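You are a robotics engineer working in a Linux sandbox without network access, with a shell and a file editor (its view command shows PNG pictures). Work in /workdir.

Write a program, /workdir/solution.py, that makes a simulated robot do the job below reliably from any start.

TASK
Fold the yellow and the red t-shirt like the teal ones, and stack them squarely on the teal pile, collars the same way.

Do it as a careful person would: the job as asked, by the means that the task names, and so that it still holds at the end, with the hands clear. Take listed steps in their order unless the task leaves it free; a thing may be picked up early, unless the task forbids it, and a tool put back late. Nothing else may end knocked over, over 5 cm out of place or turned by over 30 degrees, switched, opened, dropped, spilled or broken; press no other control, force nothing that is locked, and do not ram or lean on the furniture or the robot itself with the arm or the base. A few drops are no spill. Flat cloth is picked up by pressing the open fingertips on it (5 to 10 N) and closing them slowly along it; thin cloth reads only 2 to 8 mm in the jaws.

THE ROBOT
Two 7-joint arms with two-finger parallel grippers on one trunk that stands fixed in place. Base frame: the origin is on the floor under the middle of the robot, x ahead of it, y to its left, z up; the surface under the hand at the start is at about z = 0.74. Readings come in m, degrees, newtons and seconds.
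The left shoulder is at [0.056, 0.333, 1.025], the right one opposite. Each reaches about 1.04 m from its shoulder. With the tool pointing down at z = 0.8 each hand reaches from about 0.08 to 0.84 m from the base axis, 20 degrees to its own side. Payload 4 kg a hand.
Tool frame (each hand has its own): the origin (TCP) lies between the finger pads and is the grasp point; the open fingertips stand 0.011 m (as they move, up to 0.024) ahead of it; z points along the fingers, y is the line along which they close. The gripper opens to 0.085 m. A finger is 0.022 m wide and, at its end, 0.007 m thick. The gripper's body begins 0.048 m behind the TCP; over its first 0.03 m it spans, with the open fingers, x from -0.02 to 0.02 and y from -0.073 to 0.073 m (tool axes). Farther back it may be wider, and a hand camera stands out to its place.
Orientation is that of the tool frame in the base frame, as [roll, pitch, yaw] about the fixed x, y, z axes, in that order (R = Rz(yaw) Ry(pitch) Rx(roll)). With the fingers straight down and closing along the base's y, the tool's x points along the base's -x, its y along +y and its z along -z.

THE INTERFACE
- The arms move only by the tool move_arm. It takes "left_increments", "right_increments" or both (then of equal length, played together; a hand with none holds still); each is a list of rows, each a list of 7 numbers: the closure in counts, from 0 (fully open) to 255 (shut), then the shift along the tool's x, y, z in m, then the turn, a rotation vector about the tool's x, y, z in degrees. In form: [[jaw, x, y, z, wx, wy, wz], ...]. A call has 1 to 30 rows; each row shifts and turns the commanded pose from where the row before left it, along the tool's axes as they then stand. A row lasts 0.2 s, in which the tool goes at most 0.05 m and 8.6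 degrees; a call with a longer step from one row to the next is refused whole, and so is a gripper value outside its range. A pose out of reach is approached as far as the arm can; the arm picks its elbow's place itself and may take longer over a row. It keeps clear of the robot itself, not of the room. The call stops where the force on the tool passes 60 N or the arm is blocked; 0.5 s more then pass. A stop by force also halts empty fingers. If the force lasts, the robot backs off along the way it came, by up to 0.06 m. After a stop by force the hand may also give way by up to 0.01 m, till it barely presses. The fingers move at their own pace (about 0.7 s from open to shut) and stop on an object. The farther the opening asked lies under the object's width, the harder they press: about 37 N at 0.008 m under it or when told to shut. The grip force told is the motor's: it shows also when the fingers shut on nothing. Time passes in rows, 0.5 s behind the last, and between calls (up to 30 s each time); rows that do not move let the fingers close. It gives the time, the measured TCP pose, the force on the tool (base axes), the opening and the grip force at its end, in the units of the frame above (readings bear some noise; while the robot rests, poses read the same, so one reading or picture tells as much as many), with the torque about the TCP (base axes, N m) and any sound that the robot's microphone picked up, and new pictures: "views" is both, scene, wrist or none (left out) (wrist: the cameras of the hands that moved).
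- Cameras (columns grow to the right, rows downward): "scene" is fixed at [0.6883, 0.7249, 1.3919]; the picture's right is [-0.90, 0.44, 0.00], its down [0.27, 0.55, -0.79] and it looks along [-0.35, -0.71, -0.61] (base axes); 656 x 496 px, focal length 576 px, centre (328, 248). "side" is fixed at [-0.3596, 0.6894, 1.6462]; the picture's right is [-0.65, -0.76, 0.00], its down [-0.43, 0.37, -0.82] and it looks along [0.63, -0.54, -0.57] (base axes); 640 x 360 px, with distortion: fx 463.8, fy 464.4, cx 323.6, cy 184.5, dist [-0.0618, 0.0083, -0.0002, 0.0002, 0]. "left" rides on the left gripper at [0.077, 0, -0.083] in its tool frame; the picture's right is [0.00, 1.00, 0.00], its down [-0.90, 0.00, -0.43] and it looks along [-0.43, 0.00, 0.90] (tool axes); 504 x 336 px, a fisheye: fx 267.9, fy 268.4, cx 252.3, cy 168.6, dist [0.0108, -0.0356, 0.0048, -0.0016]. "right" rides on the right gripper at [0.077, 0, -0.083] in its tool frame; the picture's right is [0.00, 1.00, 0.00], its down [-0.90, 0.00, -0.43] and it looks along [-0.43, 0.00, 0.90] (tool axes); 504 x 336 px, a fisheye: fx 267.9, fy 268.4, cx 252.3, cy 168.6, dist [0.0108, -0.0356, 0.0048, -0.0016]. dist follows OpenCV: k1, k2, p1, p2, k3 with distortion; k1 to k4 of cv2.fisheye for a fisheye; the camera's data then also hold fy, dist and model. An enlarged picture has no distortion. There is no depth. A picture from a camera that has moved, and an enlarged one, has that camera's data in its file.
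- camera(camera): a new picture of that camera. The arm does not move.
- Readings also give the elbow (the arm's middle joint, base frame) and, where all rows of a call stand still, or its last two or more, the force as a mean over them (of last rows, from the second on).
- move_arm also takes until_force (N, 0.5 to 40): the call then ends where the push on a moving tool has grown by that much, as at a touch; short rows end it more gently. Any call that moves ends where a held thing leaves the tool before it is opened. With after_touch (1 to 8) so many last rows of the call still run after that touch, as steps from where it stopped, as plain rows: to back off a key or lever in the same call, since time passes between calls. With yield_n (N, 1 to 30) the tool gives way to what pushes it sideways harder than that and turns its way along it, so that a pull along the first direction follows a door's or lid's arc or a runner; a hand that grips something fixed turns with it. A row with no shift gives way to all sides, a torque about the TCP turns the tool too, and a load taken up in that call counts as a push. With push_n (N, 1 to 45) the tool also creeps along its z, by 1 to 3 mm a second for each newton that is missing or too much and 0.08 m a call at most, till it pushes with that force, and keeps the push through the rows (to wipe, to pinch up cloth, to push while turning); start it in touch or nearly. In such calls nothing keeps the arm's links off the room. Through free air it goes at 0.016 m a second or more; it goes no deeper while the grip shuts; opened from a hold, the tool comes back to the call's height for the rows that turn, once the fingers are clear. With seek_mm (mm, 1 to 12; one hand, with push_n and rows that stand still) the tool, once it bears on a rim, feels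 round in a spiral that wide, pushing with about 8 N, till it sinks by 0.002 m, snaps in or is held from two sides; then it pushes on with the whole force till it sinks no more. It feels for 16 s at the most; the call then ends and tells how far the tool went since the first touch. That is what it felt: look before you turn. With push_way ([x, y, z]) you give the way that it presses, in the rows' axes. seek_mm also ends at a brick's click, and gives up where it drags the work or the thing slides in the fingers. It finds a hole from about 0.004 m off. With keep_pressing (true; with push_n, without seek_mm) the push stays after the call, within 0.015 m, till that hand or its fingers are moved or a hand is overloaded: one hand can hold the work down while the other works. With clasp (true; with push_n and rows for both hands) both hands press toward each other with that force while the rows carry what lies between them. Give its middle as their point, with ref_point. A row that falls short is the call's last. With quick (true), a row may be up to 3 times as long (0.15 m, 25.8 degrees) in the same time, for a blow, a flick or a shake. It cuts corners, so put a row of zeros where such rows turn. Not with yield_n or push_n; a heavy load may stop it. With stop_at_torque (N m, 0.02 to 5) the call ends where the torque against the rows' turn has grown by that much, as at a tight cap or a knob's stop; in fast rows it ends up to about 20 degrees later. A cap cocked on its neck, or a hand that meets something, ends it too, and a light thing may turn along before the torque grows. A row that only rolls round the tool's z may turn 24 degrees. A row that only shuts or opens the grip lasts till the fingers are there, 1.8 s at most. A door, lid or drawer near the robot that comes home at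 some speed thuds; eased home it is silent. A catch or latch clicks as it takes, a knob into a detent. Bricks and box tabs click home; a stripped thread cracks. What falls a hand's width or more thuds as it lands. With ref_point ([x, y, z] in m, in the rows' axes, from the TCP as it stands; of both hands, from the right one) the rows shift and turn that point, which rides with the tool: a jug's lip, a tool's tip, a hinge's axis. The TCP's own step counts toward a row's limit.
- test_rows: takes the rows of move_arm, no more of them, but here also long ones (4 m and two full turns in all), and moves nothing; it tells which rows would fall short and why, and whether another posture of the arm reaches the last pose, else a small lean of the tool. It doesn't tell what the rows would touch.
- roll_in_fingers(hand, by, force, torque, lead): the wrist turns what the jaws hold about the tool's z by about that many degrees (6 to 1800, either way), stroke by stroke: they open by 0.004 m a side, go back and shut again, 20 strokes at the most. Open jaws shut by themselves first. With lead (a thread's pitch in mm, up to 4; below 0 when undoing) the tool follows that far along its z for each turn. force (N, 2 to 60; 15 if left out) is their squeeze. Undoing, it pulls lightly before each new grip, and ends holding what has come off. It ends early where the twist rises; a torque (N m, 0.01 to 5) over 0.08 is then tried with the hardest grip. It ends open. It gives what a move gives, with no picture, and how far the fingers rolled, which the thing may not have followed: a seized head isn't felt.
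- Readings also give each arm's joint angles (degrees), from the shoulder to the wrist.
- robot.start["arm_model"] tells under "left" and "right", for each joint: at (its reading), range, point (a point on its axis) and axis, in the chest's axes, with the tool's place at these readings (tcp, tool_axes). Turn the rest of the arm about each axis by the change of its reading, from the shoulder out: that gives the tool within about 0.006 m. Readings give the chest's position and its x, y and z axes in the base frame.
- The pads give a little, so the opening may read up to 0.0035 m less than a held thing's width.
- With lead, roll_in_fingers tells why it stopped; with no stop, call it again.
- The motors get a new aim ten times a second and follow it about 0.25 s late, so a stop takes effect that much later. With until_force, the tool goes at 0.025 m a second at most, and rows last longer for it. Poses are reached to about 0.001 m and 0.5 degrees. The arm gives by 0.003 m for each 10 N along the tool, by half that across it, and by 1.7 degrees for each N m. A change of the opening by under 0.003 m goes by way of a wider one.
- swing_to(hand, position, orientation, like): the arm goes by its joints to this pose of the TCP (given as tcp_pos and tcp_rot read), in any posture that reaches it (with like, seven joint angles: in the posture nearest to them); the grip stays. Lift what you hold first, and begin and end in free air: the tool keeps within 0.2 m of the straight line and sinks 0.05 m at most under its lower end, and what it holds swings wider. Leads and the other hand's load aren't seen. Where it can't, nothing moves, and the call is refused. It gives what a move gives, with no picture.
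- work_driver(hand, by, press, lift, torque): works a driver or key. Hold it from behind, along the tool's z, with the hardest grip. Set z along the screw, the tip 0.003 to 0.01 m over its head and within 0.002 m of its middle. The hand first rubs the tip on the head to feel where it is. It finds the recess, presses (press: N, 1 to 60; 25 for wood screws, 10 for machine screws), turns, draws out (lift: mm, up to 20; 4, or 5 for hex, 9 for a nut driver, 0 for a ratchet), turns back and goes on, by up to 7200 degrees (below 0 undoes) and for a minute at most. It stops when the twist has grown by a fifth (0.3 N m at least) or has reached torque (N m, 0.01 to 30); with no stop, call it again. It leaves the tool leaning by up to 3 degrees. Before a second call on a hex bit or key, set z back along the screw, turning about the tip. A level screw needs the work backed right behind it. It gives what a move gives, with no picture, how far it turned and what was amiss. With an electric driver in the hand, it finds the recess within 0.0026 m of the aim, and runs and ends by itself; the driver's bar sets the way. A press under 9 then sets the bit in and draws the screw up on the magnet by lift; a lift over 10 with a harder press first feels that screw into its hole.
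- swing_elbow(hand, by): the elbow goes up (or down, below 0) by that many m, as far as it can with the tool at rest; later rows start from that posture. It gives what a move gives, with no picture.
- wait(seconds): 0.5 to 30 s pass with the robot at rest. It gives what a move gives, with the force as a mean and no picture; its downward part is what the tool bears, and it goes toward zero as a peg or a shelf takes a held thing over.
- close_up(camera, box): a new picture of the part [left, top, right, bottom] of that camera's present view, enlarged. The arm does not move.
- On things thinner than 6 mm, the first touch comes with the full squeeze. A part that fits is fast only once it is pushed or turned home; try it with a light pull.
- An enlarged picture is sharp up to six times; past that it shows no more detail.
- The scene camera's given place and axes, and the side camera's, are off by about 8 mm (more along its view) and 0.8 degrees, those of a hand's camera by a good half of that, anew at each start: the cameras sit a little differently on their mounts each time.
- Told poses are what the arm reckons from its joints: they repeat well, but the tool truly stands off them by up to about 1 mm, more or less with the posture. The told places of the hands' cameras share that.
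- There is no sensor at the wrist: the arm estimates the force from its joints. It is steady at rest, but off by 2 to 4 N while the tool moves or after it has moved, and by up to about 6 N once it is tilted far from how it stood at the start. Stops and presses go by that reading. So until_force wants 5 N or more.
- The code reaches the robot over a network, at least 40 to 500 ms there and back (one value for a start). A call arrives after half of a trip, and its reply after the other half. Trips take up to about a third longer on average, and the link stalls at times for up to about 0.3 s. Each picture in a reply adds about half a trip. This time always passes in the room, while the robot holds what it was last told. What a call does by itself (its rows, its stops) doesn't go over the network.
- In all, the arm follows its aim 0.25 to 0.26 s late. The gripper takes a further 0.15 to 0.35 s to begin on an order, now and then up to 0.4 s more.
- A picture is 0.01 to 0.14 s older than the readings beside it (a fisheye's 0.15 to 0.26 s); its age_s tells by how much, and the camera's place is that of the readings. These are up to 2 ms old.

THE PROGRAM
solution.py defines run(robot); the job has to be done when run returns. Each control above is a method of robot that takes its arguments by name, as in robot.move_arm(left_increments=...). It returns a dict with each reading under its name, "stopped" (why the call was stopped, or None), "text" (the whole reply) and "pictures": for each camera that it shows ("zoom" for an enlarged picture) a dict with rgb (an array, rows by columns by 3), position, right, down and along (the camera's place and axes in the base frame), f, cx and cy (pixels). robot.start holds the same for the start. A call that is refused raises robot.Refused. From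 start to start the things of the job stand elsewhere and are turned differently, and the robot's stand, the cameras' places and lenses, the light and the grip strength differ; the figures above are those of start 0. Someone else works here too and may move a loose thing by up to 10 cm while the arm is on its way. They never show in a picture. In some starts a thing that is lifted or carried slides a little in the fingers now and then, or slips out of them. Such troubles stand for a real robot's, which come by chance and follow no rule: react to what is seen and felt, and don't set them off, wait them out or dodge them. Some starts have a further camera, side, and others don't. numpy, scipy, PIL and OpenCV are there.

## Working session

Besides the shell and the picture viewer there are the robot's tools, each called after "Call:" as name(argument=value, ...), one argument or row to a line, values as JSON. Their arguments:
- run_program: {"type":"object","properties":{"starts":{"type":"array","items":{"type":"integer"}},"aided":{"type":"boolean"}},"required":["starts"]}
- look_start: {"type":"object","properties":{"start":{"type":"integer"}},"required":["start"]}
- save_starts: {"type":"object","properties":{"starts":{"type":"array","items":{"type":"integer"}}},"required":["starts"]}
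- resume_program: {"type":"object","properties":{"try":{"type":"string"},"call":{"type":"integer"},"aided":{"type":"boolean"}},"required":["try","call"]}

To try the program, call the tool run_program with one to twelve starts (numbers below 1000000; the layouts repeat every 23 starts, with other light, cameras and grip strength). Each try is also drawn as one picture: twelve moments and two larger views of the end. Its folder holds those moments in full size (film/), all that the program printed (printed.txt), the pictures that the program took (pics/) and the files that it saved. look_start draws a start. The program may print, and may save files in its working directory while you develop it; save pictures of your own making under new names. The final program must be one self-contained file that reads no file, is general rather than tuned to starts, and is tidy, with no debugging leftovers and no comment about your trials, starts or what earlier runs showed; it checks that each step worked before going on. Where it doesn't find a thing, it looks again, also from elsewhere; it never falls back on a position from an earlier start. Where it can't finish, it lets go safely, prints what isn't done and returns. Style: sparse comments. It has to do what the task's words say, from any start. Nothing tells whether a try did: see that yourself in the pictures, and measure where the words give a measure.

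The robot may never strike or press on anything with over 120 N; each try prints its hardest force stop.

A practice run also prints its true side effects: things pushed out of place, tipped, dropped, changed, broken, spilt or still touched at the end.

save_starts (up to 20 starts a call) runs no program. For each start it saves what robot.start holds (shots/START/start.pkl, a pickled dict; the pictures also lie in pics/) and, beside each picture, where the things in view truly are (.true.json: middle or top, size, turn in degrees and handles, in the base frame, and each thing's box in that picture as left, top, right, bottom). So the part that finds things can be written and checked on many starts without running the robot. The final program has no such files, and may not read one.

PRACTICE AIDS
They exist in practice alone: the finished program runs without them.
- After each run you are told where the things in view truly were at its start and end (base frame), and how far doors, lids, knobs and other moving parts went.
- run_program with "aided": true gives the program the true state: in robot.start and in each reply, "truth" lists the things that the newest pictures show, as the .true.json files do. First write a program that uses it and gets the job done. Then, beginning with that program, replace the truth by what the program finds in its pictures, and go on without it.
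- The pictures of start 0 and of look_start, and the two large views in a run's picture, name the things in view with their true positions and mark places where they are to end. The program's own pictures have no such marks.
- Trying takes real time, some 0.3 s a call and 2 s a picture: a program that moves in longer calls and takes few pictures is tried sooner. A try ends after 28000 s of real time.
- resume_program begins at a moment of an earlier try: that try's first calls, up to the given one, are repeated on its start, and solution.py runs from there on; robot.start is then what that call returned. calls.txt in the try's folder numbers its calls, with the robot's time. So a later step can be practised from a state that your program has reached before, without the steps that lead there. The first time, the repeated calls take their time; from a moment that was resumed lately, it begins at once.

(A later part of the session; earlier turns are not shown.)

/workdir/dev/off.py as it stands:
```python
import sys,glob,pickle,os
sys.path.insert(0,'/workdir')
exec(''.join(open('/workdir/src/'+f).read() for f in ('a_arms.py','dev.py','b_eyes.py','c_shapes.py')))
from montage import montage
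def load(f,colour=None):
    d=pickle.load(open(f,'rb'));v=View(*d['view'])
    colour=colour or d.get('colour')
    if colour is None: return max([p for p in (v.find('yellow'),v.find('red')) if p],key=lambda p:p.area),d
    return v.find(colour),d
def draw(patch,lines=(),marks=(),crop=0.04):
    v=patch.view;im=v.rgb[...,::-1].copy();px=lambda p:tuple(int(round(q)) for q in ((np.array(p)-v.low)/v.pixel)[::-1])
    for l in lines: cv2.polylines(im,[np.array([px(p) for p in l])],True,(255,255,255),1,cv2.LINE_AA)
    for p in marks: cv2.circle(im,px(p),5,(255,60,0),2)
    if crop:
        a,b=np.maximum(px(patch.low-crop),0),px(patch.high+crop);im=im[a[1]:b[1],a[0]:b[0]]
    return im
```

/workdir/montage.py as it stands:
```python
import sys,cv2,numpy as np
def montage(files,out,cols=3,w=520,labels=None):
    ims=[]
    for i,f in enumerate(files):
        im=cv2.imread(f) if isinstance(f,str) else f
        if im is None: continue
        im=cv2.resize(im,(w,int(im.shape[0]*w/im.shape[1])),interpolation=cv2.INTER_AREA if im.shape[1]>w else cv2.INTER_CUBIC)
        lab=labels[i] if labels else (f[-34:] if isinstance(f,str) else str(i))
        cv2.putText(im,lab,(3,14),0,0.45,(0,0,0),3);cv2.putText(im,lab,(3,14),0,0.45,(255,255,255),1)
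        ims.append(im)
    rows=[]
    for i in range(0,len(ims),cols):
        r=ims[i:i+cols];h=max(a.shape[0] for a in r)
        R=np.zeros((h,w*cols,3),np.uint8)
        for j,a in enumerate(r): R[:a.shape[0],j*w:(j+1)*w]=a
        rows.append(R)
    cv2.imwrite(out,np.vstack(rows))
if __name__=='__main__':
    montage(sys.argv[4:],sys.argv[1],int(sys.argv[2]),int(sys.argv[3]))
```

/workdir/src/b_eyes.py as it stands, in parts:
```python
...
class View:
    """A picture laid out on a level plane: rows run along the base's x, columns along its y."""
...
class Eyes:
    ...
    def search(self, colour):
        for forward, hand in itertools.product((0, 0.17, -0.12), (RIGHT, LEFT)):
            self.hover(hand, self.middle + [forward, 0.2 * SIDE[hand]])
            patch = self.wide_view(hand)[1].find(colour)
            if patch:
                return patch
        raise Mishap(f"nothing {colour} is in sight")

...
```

View /workdir/tmp/m.png

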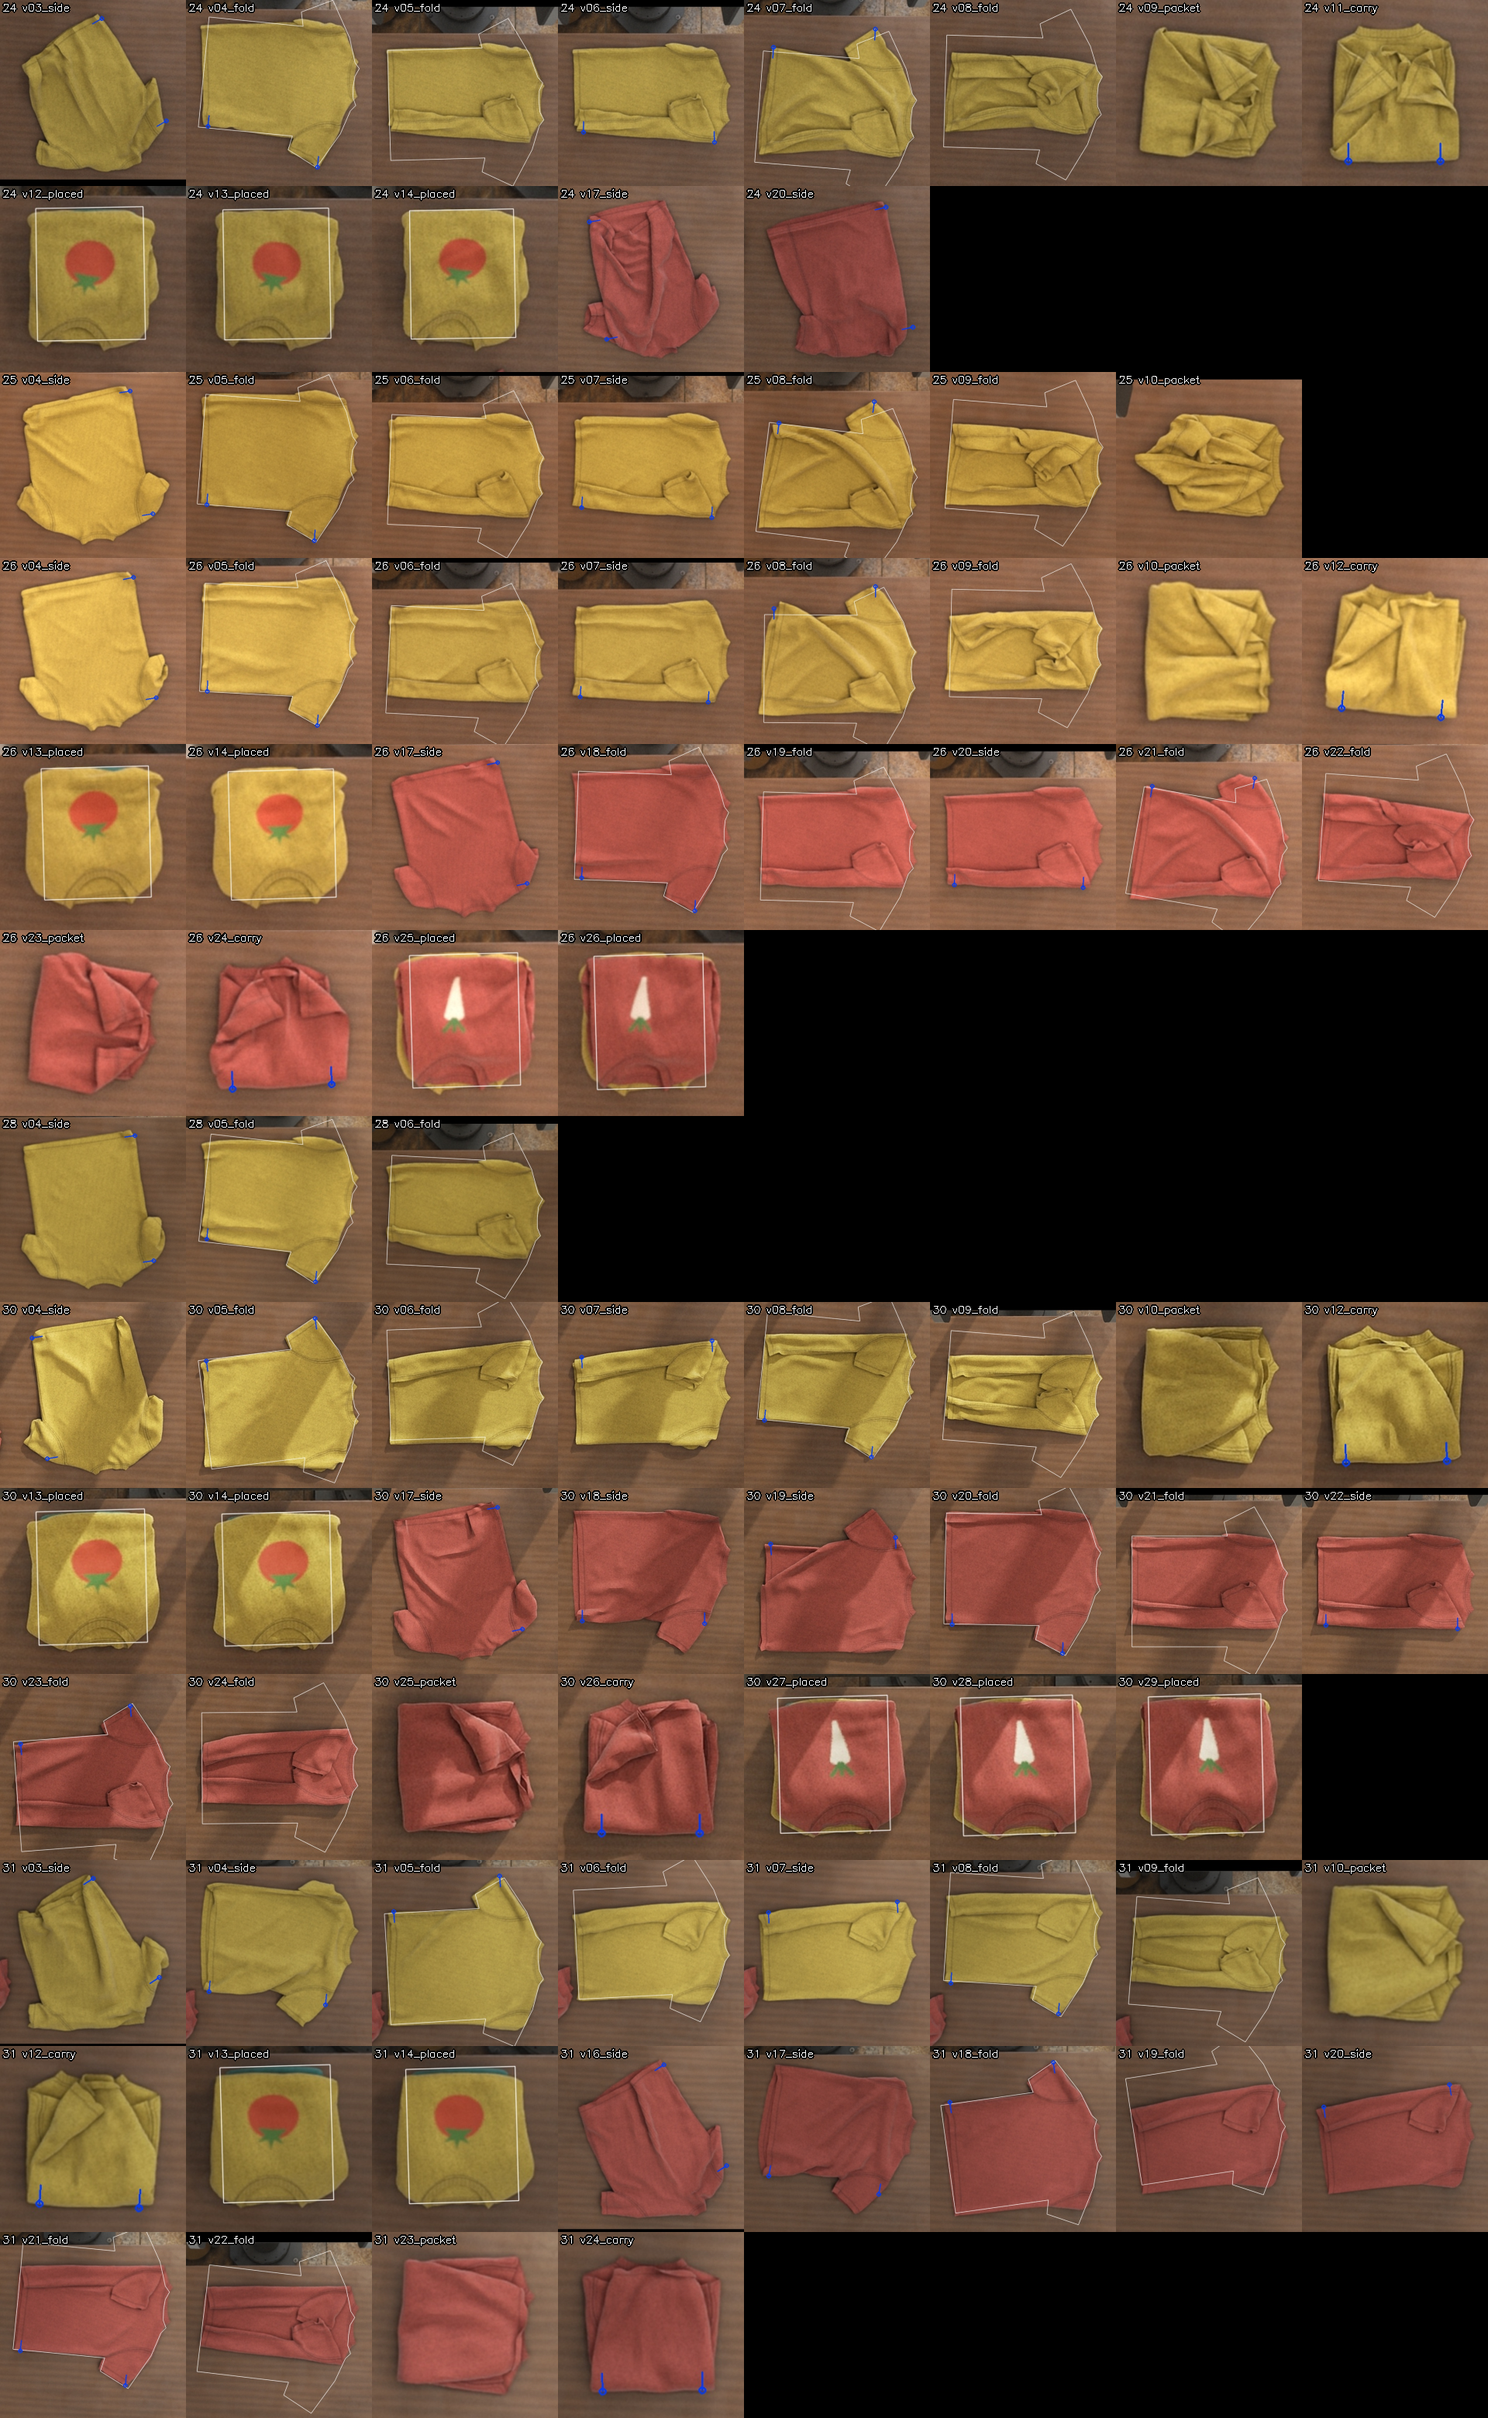

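```bash
cd /workdir
sed -n '/v24_carry/,$p' runs/022_start31/log.txt | cut -c1-330 | head -9; echo; sed -n '/v12_carry/,/v13_pl/p' runs/022_start31/log.txt | cut -c1-250; grep -h ' n13 ' runs/022_start{24,26,31}/log.txt | sed -E 's/q\[[^]]*\]//g; s/t=.*real=[0-9]*//' | cut -c1-140 | head -40
```

```text
SHOW v24_carry red call 186 size [0.218, 0.212, 0.007] slant 40 top 0.786
  [187] n6 t=506.2 real=1648 l [0.511 0.114 0.892] e[-1 -1  0] w55.6 F[-1  0  0] q[-31  49 -54 102  -4  36  84] r [ 0.516 -0.069  0.893] e[2 0 1] w55.6 F[0 0 0] q[  -9   43  -47   93   16   46 -126]
  [188] swing t=509.0 left [-14.0, 37.0, -24.0, 104.0, -38.0, 43.0, 113.0] [-14.0, 38.0, -24.0, 103.0, -38.0, 44.0, 113.0] None
  [189] n13 t=512.3 real=1669 l [0.489 0.118 0.771] e[3 0 5] w8.0 F[ 2  0 10] q[-18  54 -30 110 -43  25 129] r [ 0.49  -0.069  0.771] e[2 1 3] w8.0 F[5 1 6] q[  -5   51  -38  104   22   26 -129]
  [190] n19 t=516.9 real=1703 l [ 0.514 -0.235  1.086] e[ 0 -1 -1] w7.1 F[-1  0 -1] q[ 28  42 -27  54 -12  58  49] r [ 0.519 -0.423  1.088] e[ 0  0 -1] w8.0 F[1 1 0] q[-51  36 -57  66  10  92 -88]
  [191] n9 t=520.1 real=1739 l [ 0.374 -0.238  0.906] e[51  1 59] w7.1 F[-1  0 -1] q[ 30  42 -32  95 -15  16  53] r [ 0.38  -0.423  0.91 ] e[52  4 61] w8.0 F[1 1 0] q[-71  32 -56 111   9  56 -76] the right upper arm leant on something, up to 46 N hardest press of base, trunk or arm so far: 36 N stops so far: 1 stopped in row 9 (
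MISHAP stopped in row 9 (right hand): the arm was blocked; the commanded pose is now the measured one
  [192] n5 t=522.9 real=1766 l [ 0.374 -0.24   0.964] e[0 0 0] w40.5 F[0 0 0] q[ 31  36 -31  91 -15  25  50] hardest press of base, trunk or arm so far: 36 N stops so far: 1
  [193] n5 t=525.0 real=1786 r [ 0.38  -0.422  0.964] e[0 0 0] w39.9 F[ 2  1 -1] q[-74  27 -59 106   4  65 -73] hardest press of base, trunk or arm so far: 36 N stops so far: 1

SHOW v12_carry yellow call 98 size [0.214, 0.208, 0.004] slant 40 top 0.786
  [99] n6 t=266.9 real=813 l [0.508 0.106 0.89 ] e[-1  0 -2] w55.3 F[-1  0 -1] q[-28  48 -51 101  -6  38  87] r [ 0.502 -0.073  0.893] e[1 1 1] w55.3 F[0 0 0] q[   3   34  -24   98   -7   42 -110]
  [100] swing t=269.4 left [-12.0, 38.0, -24.0, 102.0, -37.0, 45.0, 113.0] [-12.0, 39.0, -24.0, 101.0, -36.0, 46.0, 113.0] None
  [101] n13 t=272.7 real=836 l [0.487 0.108 0.771] e[ 3 -1  4] w6.5 F[ 2  0 11] q[-17  54 -29 109 -41  27 128] r [ 0.478 -0.074  0.772] e[3 1 4] w8.0 F[ 6  1 10] q[   5   45  -22  108   -8   21 -105]
  [102] n18 t=277.1 real=868 l [ 0.516 -0.236  1.065] e[1 1 0] w5.6 F[-1  0 -1] q[ 28  44 -25  55 -15  57  51] r [ 0.519 -0.421  1.066] e[ 1 -1 -1] w7.7 F[0 2 1] q[-30  27 -10  72 -15  88 -67]
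  [103] n9 t=279.6 real=891 l [ 0.325 -0.242  0.826] e[1 0 1] w5.6 F[-1  0  0] q[ 32  50 -35 103 -20   1  60] r [ 0.327 -0.424  0.826] e[ 0  1 -1] w7.7 F[3 2 1] q[-46  28 -10 126 -19  39 -36]
  [104] n9 t=282.9 real=907 l [ 0.375 -0.24   0.965] e[1 0 0] w34.8 F[-1  1  0] q[ 32  36 -27  90 -22  27  56] r [ 0.377 -0.424  0.965] e[ 0  0 -1] w35.2 F[-1  0 -1] q[-43  16 -12 108 -16  67 -50]
  [105] n7 t=285.2 real=909 l [0.47  0.4   1.044] e[0 0 1] w34.8 F[0 0 0] q[-2 15 11 89 -3 76 13] r [ 0.307 -0.335  1.234] e[0 0 0] w85.2 F[1 1 1] q[-29 -24 -10  93 -11  89  17]
SHOW v13_placed yellow call 106 size [0.215, 0.209, 0.01] off [0.01, -0.0] turn 0.596 top 0.825
  [40] n13  l [0.561 0.115 0.769] e[2 1 5] w5.6 F[0 2 8]  r [ 0.57  -0.094  0.768] e[2 0 4] w5.2 F[ 0 -2 11] 
  [48] n13  l [0.714 0.201 0.766] e[0 0 2] w3.2 F[0 0 4]  r [0.43  0.025 0.766] e[0 2 3] w3.2 F[0 2 7] 
  [49] n13  l [0.656 0.171 1.165] e[-1  0  1] w3.2 F[0 0 2]  r [ 0.656 -0.152  1.166] e[0 0 1] w3.2 F[-1  1  0] 
  [57] n13  l [0.708 0.124 0.766] e[ 1 -1  3] w3.2 F[1 0 6]  r [ 0.596 -0.181  0.768] e[3 1 4] w2.3 F[ 1 -1  9] 
  [64] n13  l [0.574 0.192 0.768] e[1 0 4] w5.2 F[0 0 6]  r [ 0.548 -0.173  0.768] e[3 2 4] w4.0 F[2 1 8] 
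  [73] n13  l [0.362 0.128 0.766] e[0 0 2] w2.9 F[-3 -2  6]  r [ 0.411 -0.152  0.766] e[0 0 3] w2.3 F[-3  1  8] 
  [79] n13  l [ 0.558 -0.158  0.766] e[ 0 -1  2] w2.9 F[ 0 -2  6] 
  [94] n13  l [0.539 0.059 0.769] e[2 0 3] w4.0 F[ 3 -1  7]  r [ 0.539 -0.118  0.772] e[2 1 4] w7.9 F[ 1 -2  7] 
  [128] n13  l [0.548 0.102 0.769] e[ 2 -1  5] w5.9 F[ 0  0 11]  r [ 0.592 -0.109  0.768] e[2 1 4] w3.2 F[ 1 -2  8] 
  [137] n13  l [0.441 0.01  0.766] e[0 1 2] w3.6 F[ 0 -1  5]  r [ 0.528 -0.128  0.767] e[ 0 -1  2] w2.9 F[ 0 -1  8] 
  [145] n13  l [ 0.739 -0.089  0.768] e[ 1 -1  2] w1.3 F[1 0 5]  r [ 0.414 -0.141  0.766] e[ 1 -1  2] w2.9 F[ 1 -3  7] 
  [156] n13  l [0.538 0.188 0.768] e[2 1 5] w4.0 F[ 0  2 11]  r [ 0.539 -0.231  0.766] e[0 0 2] w2.3 F[ 2 -3  7] 
  [164] n13  l [ 0.594 -0.045  0.766] e[ 0 -2  2] w2.9 F[ 0 -1  6]  r [ 0.803 -0.194  0.767] e[0 0 2] w2.9 F[-1 -2  3] 
  [172] n13  l [0.682 0.157 0.767] e[1 1 3] w2.0 F[0 2 6]  r [0.362 0.084 0.766] e[0 1 2] w2.9 F[0 2 4] 
  [40] n13  l [0.565 0.119 0.767] e[2 1 4] w2.7 F[0 0 7]  r [ 0.566 -0.101  0.767] e[2 0 4] w2.4 F[ 0  0 10] 
  [49] n13  l [0.435 0.04  0.766] e[ 0 -1  2] w3.3 F[-3  2  8]  r [ 0.556 -0.131  0.768] e[ 2 -1  4] w2.7 F[ 0 -2  9] 
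  [58] n13  l [0.703 0.156 0.766] e[0 1 3] w1.5 F[0 2 6]  r [0.358 0.093 0.766] e[0 3 2] w2.7 F[0 3 8] 
  [67] n13  l [0.719 0.113 0.766] e[1 0 3] w2.4 F[2 0 6]  r [ 0.625 -0.201  0.766] e[ 2 -1  3] w2.4 F[ 3 -1  6] 
  [74] n13  l [0.592 0.166 0.768] e[3 0 4] w3.3 F[1 0 6]  r [ 0.577 -0.198  0.768] e[3 1 4] w2.7 F[ 2  1 10] 
  [83] n13  l [0.35  0.138 0.766] e[ 1 -1  3] w2.4 F[-1  0  6]  r [ 0.413 -0.151  0.766] e[0 0 2] w1.5 F[-3  2  6] 
  [89] n13  l [ 0.572 -0.159  0.767] e[ 0 -2  3] w2.7 F[-1 -1  5] 
  [104] n13  l [0.545 0.074 0.769] e[2 0 3] w3.9 F[ 1 -1  6]  r [ 0.528 -0.123  0.774] e[4 1 7] w4.8 F[ 1 -1 12] 
  [131] n13  l [0.566 0.116 0.768] e[1 1 4] w2.4 F[0 3 8]  r [ 0.577 -0.108  0.768] e[ 2 -1  4] w2.7 F[1 0 6] 
  [140] n13  l [0.424 0.056 0.766] e[ 0 -1  3] w3.3 F[-1  0  8]  r [ 0.535 -0.152  0.766] e[0 1 2] w3.3 F[-1  1  6] 
  [149] n13  l [0.71  0.158 0.766] e[1 1 3] w2.7 F[-1  1  4]  r [0.355 0.073 0.766] e[0 3 3] w2.4 F[0 3 7] 
  [158] n13  l [0.712 0.138 0.766] e[1 0 3] w2.4 F[1 0 6]  r [ 0.618 -0.184  0.766] e[1 0 3] w2.7 F[-1  1  7] 
  [166] n13  l [0.582 0.182 0.768] e[ 2 -1  4] w3.3 F[2 0 6]  r [ 0.573 -0.181  0.769] e[2 1 6] w2.1 F[ 3  0 10] 
  [175] n13  l [0.368 0.161 0.766] e[ 0 -1  3] w3.3 F[-3  0  8]  r [ 0.393 -0.129  0.766] e[1 1 2] w2.7 F[-2  1  8] 
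  [181] n13  l [ 0.552 -0.154  0.767] e[ 1 -1  3] w2.7 F[-1 -1  5] 
  [182] n13  l [0.593 0.248 0.777] e[1 0 0] w2.7 F[-1 -1  1] 
  [194] n13  l [0.527 0.075 0.769] e[2 0 2] w3.6 F[2 0 7]  r [ 0.536 -0.118  0.772] e[2 2 4] w8.1 F[ 2  2 10] 
  [38] n13  l [0.497 0.167 0.767] e[1 1 3] w4.4 F[-1  4  9]  r [ 0.539 -0.032  0.769] e[2 0 5] w5.3 F[ 2 -2  9] 
  [46] n13  l [0.659 0.223 0.767] e[1 0 3] w2.4 F[0 3 5]  r [0.395 0.049 0.768] e[1 4 4] w3.6 F[0 3 7] 
  [56] n13  l [0.606 0.208 0.766] e[ 0 -1  2] w3.2 F[-1  0  4]  r [ 0.573 -0.118  0.767] e[3 1 3] w2.7 F[3 0 7] 
  [64] n13  l [0.3   0.17  0.766] e[0 0 2] w2.7 F[-1  0  6]  r [ 0.4   -0.124  0.766] e[1 0 3] w3.2 F[-1 -1  7] 
  [70] n13  l [0.438 0.239 0.767] e[0 0 3] w4.4 F[-3  1  8]  r [ 0.468 -0.124  0.768] e[0 1 4] w4.1 F[-2  0 10] 
  [77] n13  l [0.622 0.168 0.766] e[1 0 2] w3.6 F[ 0 -1  5]  r [ 0.535 -0.136  0.767] e[1 2 3] w3.2 F[4 2 6] 
  [85] n13  l [ 0.4   -0.126  0.766] e[ 0 -1  2] w2.7 F[ 1 -1  3] 
  [101] n13  l [0.487 0.108 0.771] e[ 3 -1  4] w6.5 F[ 2  0 11]  r [ 0.478 -0.074  0.772] e[3 1 4] w8.0 F[ 6  1 10] 
  [128] n13  l [0.513 0.159 0.768] e[1 1 4] w4.4 F[ 0  3 11]  r [ 0.53  -0.059  0.768] e[2 0 4] w3.2 F[ 3 -2  8] 
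```

View /workdir/runs/022_start30/film.png

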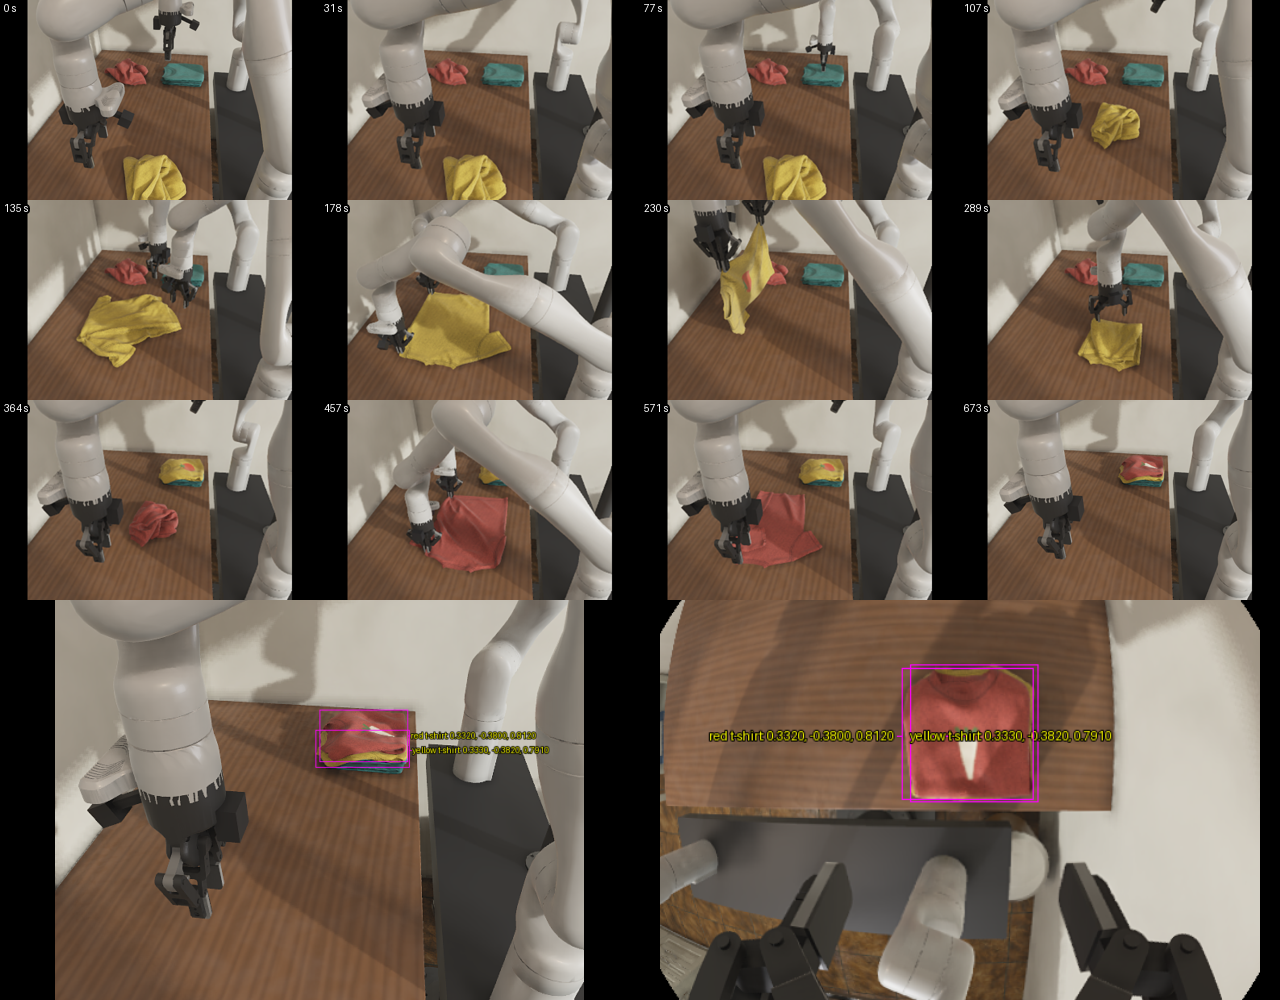

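```bash
cd /workdir && ls runs/022_start31/film | tr '\n' ' '; ls shots/8/pics; python3 - <<'E'
import pickle,glob,cv2,numpy as np
from montage import montage
import os
fs=sorted(glob.glob('runs/022_start31/pics/*right*.png'))[:4]+glob.glob('runs/022_start31/pics/*scene*.png')[:1]+glob.glob('shots/8/pics/*side.png')
print(fs);montage(fs,'tmp/m.png',3,520)
E
```

```text
00_0s.png 01_28s.png 02_57s.png 03_85s.png 04_112s.png 05_144s.png 06_172s.png 07_218s.png 08_277s.png 09_345s.png 10_430s.png 11_525s.png 000_left.json
000_left.png
000_left.true.json
000_right.json
000_right.png
000_right.true.json
000_scene.json
000_scene.png
000_scene.true.json
000_side.json
000_side.png
000_side.true.json
['runs/022_start31/pics/000_right.png', 'runs/022_start31/pics/006_right.png', 'runs/022_start31/pics/008_right.png', 'runs/022_start31/pics/011_right.png', 'runs/022_start31/pics/000_scene.png', 'shots/8/pics/000_side.png']
```

View /workdir/tmp/m.png

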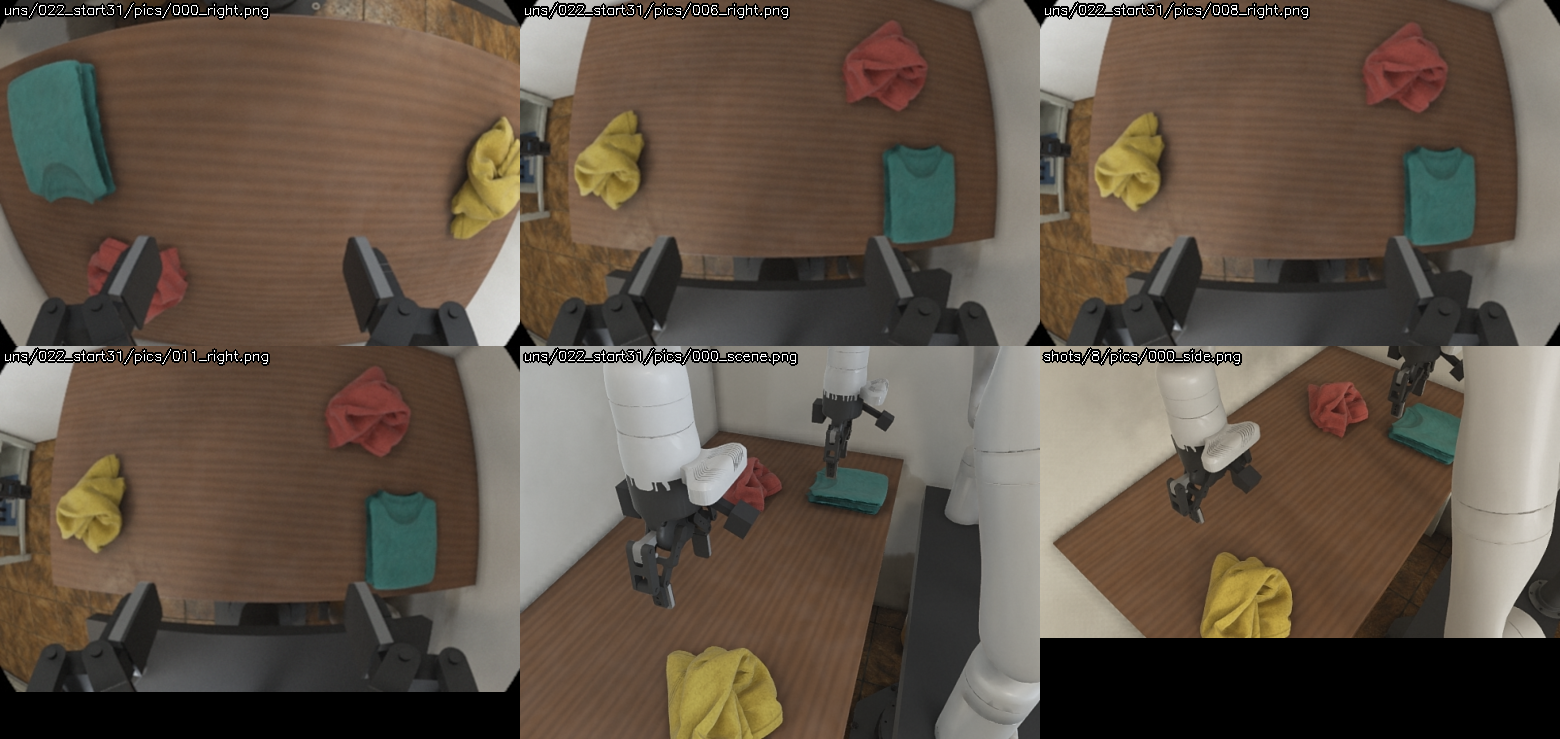

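```bash
cd /workdir && python3 - <<'E'
exec(open('dev/off.py').read())
import json,re
for s,py in ((31,-.335),(30,-.385),(25,-.484)):
    f=sorted(glob.glob(f'runs/022_start{s}/pics/*right.png'))[1]
    pic=json.load(open(f[:-4]+'.json'));pic['rgb']=cv2.imread(f)[...,::-1].copy()
    v=View(pic,(0.1,-1),(1.1,.8),.74,None,.002)
    row=v.rgb[200].astype(float);w=(row[:,0]-row[:,2])/(row.sum(1)+1)
    ys=-1+np.nonzero(w>0.09)[0]*.002
    col=v.rgb[:,450].astype(float);w=(col[:,0]-col[:,2])/(col.sum(1)+1);xs=.1+np.nonzero(w>.09)[0]*.002
    print(s,ys.min()-py,ys.max()-py,xs.min(),xs.max())
for d in sorted(glob.glob('runs/022*')):
    E=[]
    for l in open(d+'/log.txt'):
        m=re.search(r'\[(\d+)\].* r \[([^]]*)\] e.*?q\[([^]]*)\]',l)
        if m:
            q=np.radians(np.array(m[3].split(),float));E.append((round(-.333+.42*np.sin(q[1])*np.sin(q[0]),3),int(m[1]),m[2]))
    print(d,sorted(E)[:4])
E
```

```text
31 -0.27699999999999997 1.013 0.24000000000000002 0.874
30 -0.2869999999999999 1.183 0.194 0.888
25 -0.516 1.036 0.164 0.91
runs/022_start24 [(np.float64(-0.582), 96, ' 0.372 -0.47   0.828'), (np.float64(-0.579), 13, ' 0.451 -0.432  1.174'), (np.float64(-0.527), 17, ' 0.365 -0.39   1.235'), (np.float64(-0.524), 95, ' 0.562 -0.468  1.067')]
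runs/022_start25 [(np.float64(-0.59), 13, ' 0.47  -0.515  1.173'), (np.float64(-0.473), 26, ' 0.485 -0.484  0.804'), (np.float64(-0.467), 17, ' 0.408 -0.483  1.234'), (np.float64(-0.464), 25, ' 0.484 -0.484  0.854')]
runs/022_start26 [(np.float64(-0.583), 106, ' 0.374 -0.48   0.825'), (np.float64(-0.574), 13, ' 0.428 -0.43   1.174'), (np.float64(-0.534), 107, ' 0.424 -0.48   0.965'), (np.float64(-0.531), 17, ' 0.357 -0.394  1.235')]
runs/022_start28 [(np.float64(-0.566), 13, ' 0.436 -0.418  1.174'), (np.float64(-0.549), 17, ' 0.36  -0.381  1.234'), (np.float64(-0.429), 64, ' 0.609 -0.185  0.892'), (np.float64(-0.409), 9, ' 0.47  -0.401  1.031')]
runs/022_start30 [(np.float64(-0.614), 18, ' 0.258 -0.38   1.237'), (np.float64(-0.609), 93, ' 0.403 -0.362  1.112'), (np.float64(-0.562), 13, ' 0.328 -0.423  1.175'), (np.float64(-0.538), 115, ' 0.276 -0.477  0.826')]
runs/022_start31 [(np.float64(-0.56), 13, ' 0.377 -0.362  1.175'), (np.float64(-0.543), 191, ' 0.38  -0.423  0.91 '), (np.float64(-0.525), 190, ' 0.519 -0.423  1.088'), (np.float64(-0.516), 193, ' 0.38  -0.422  0.964')]
```

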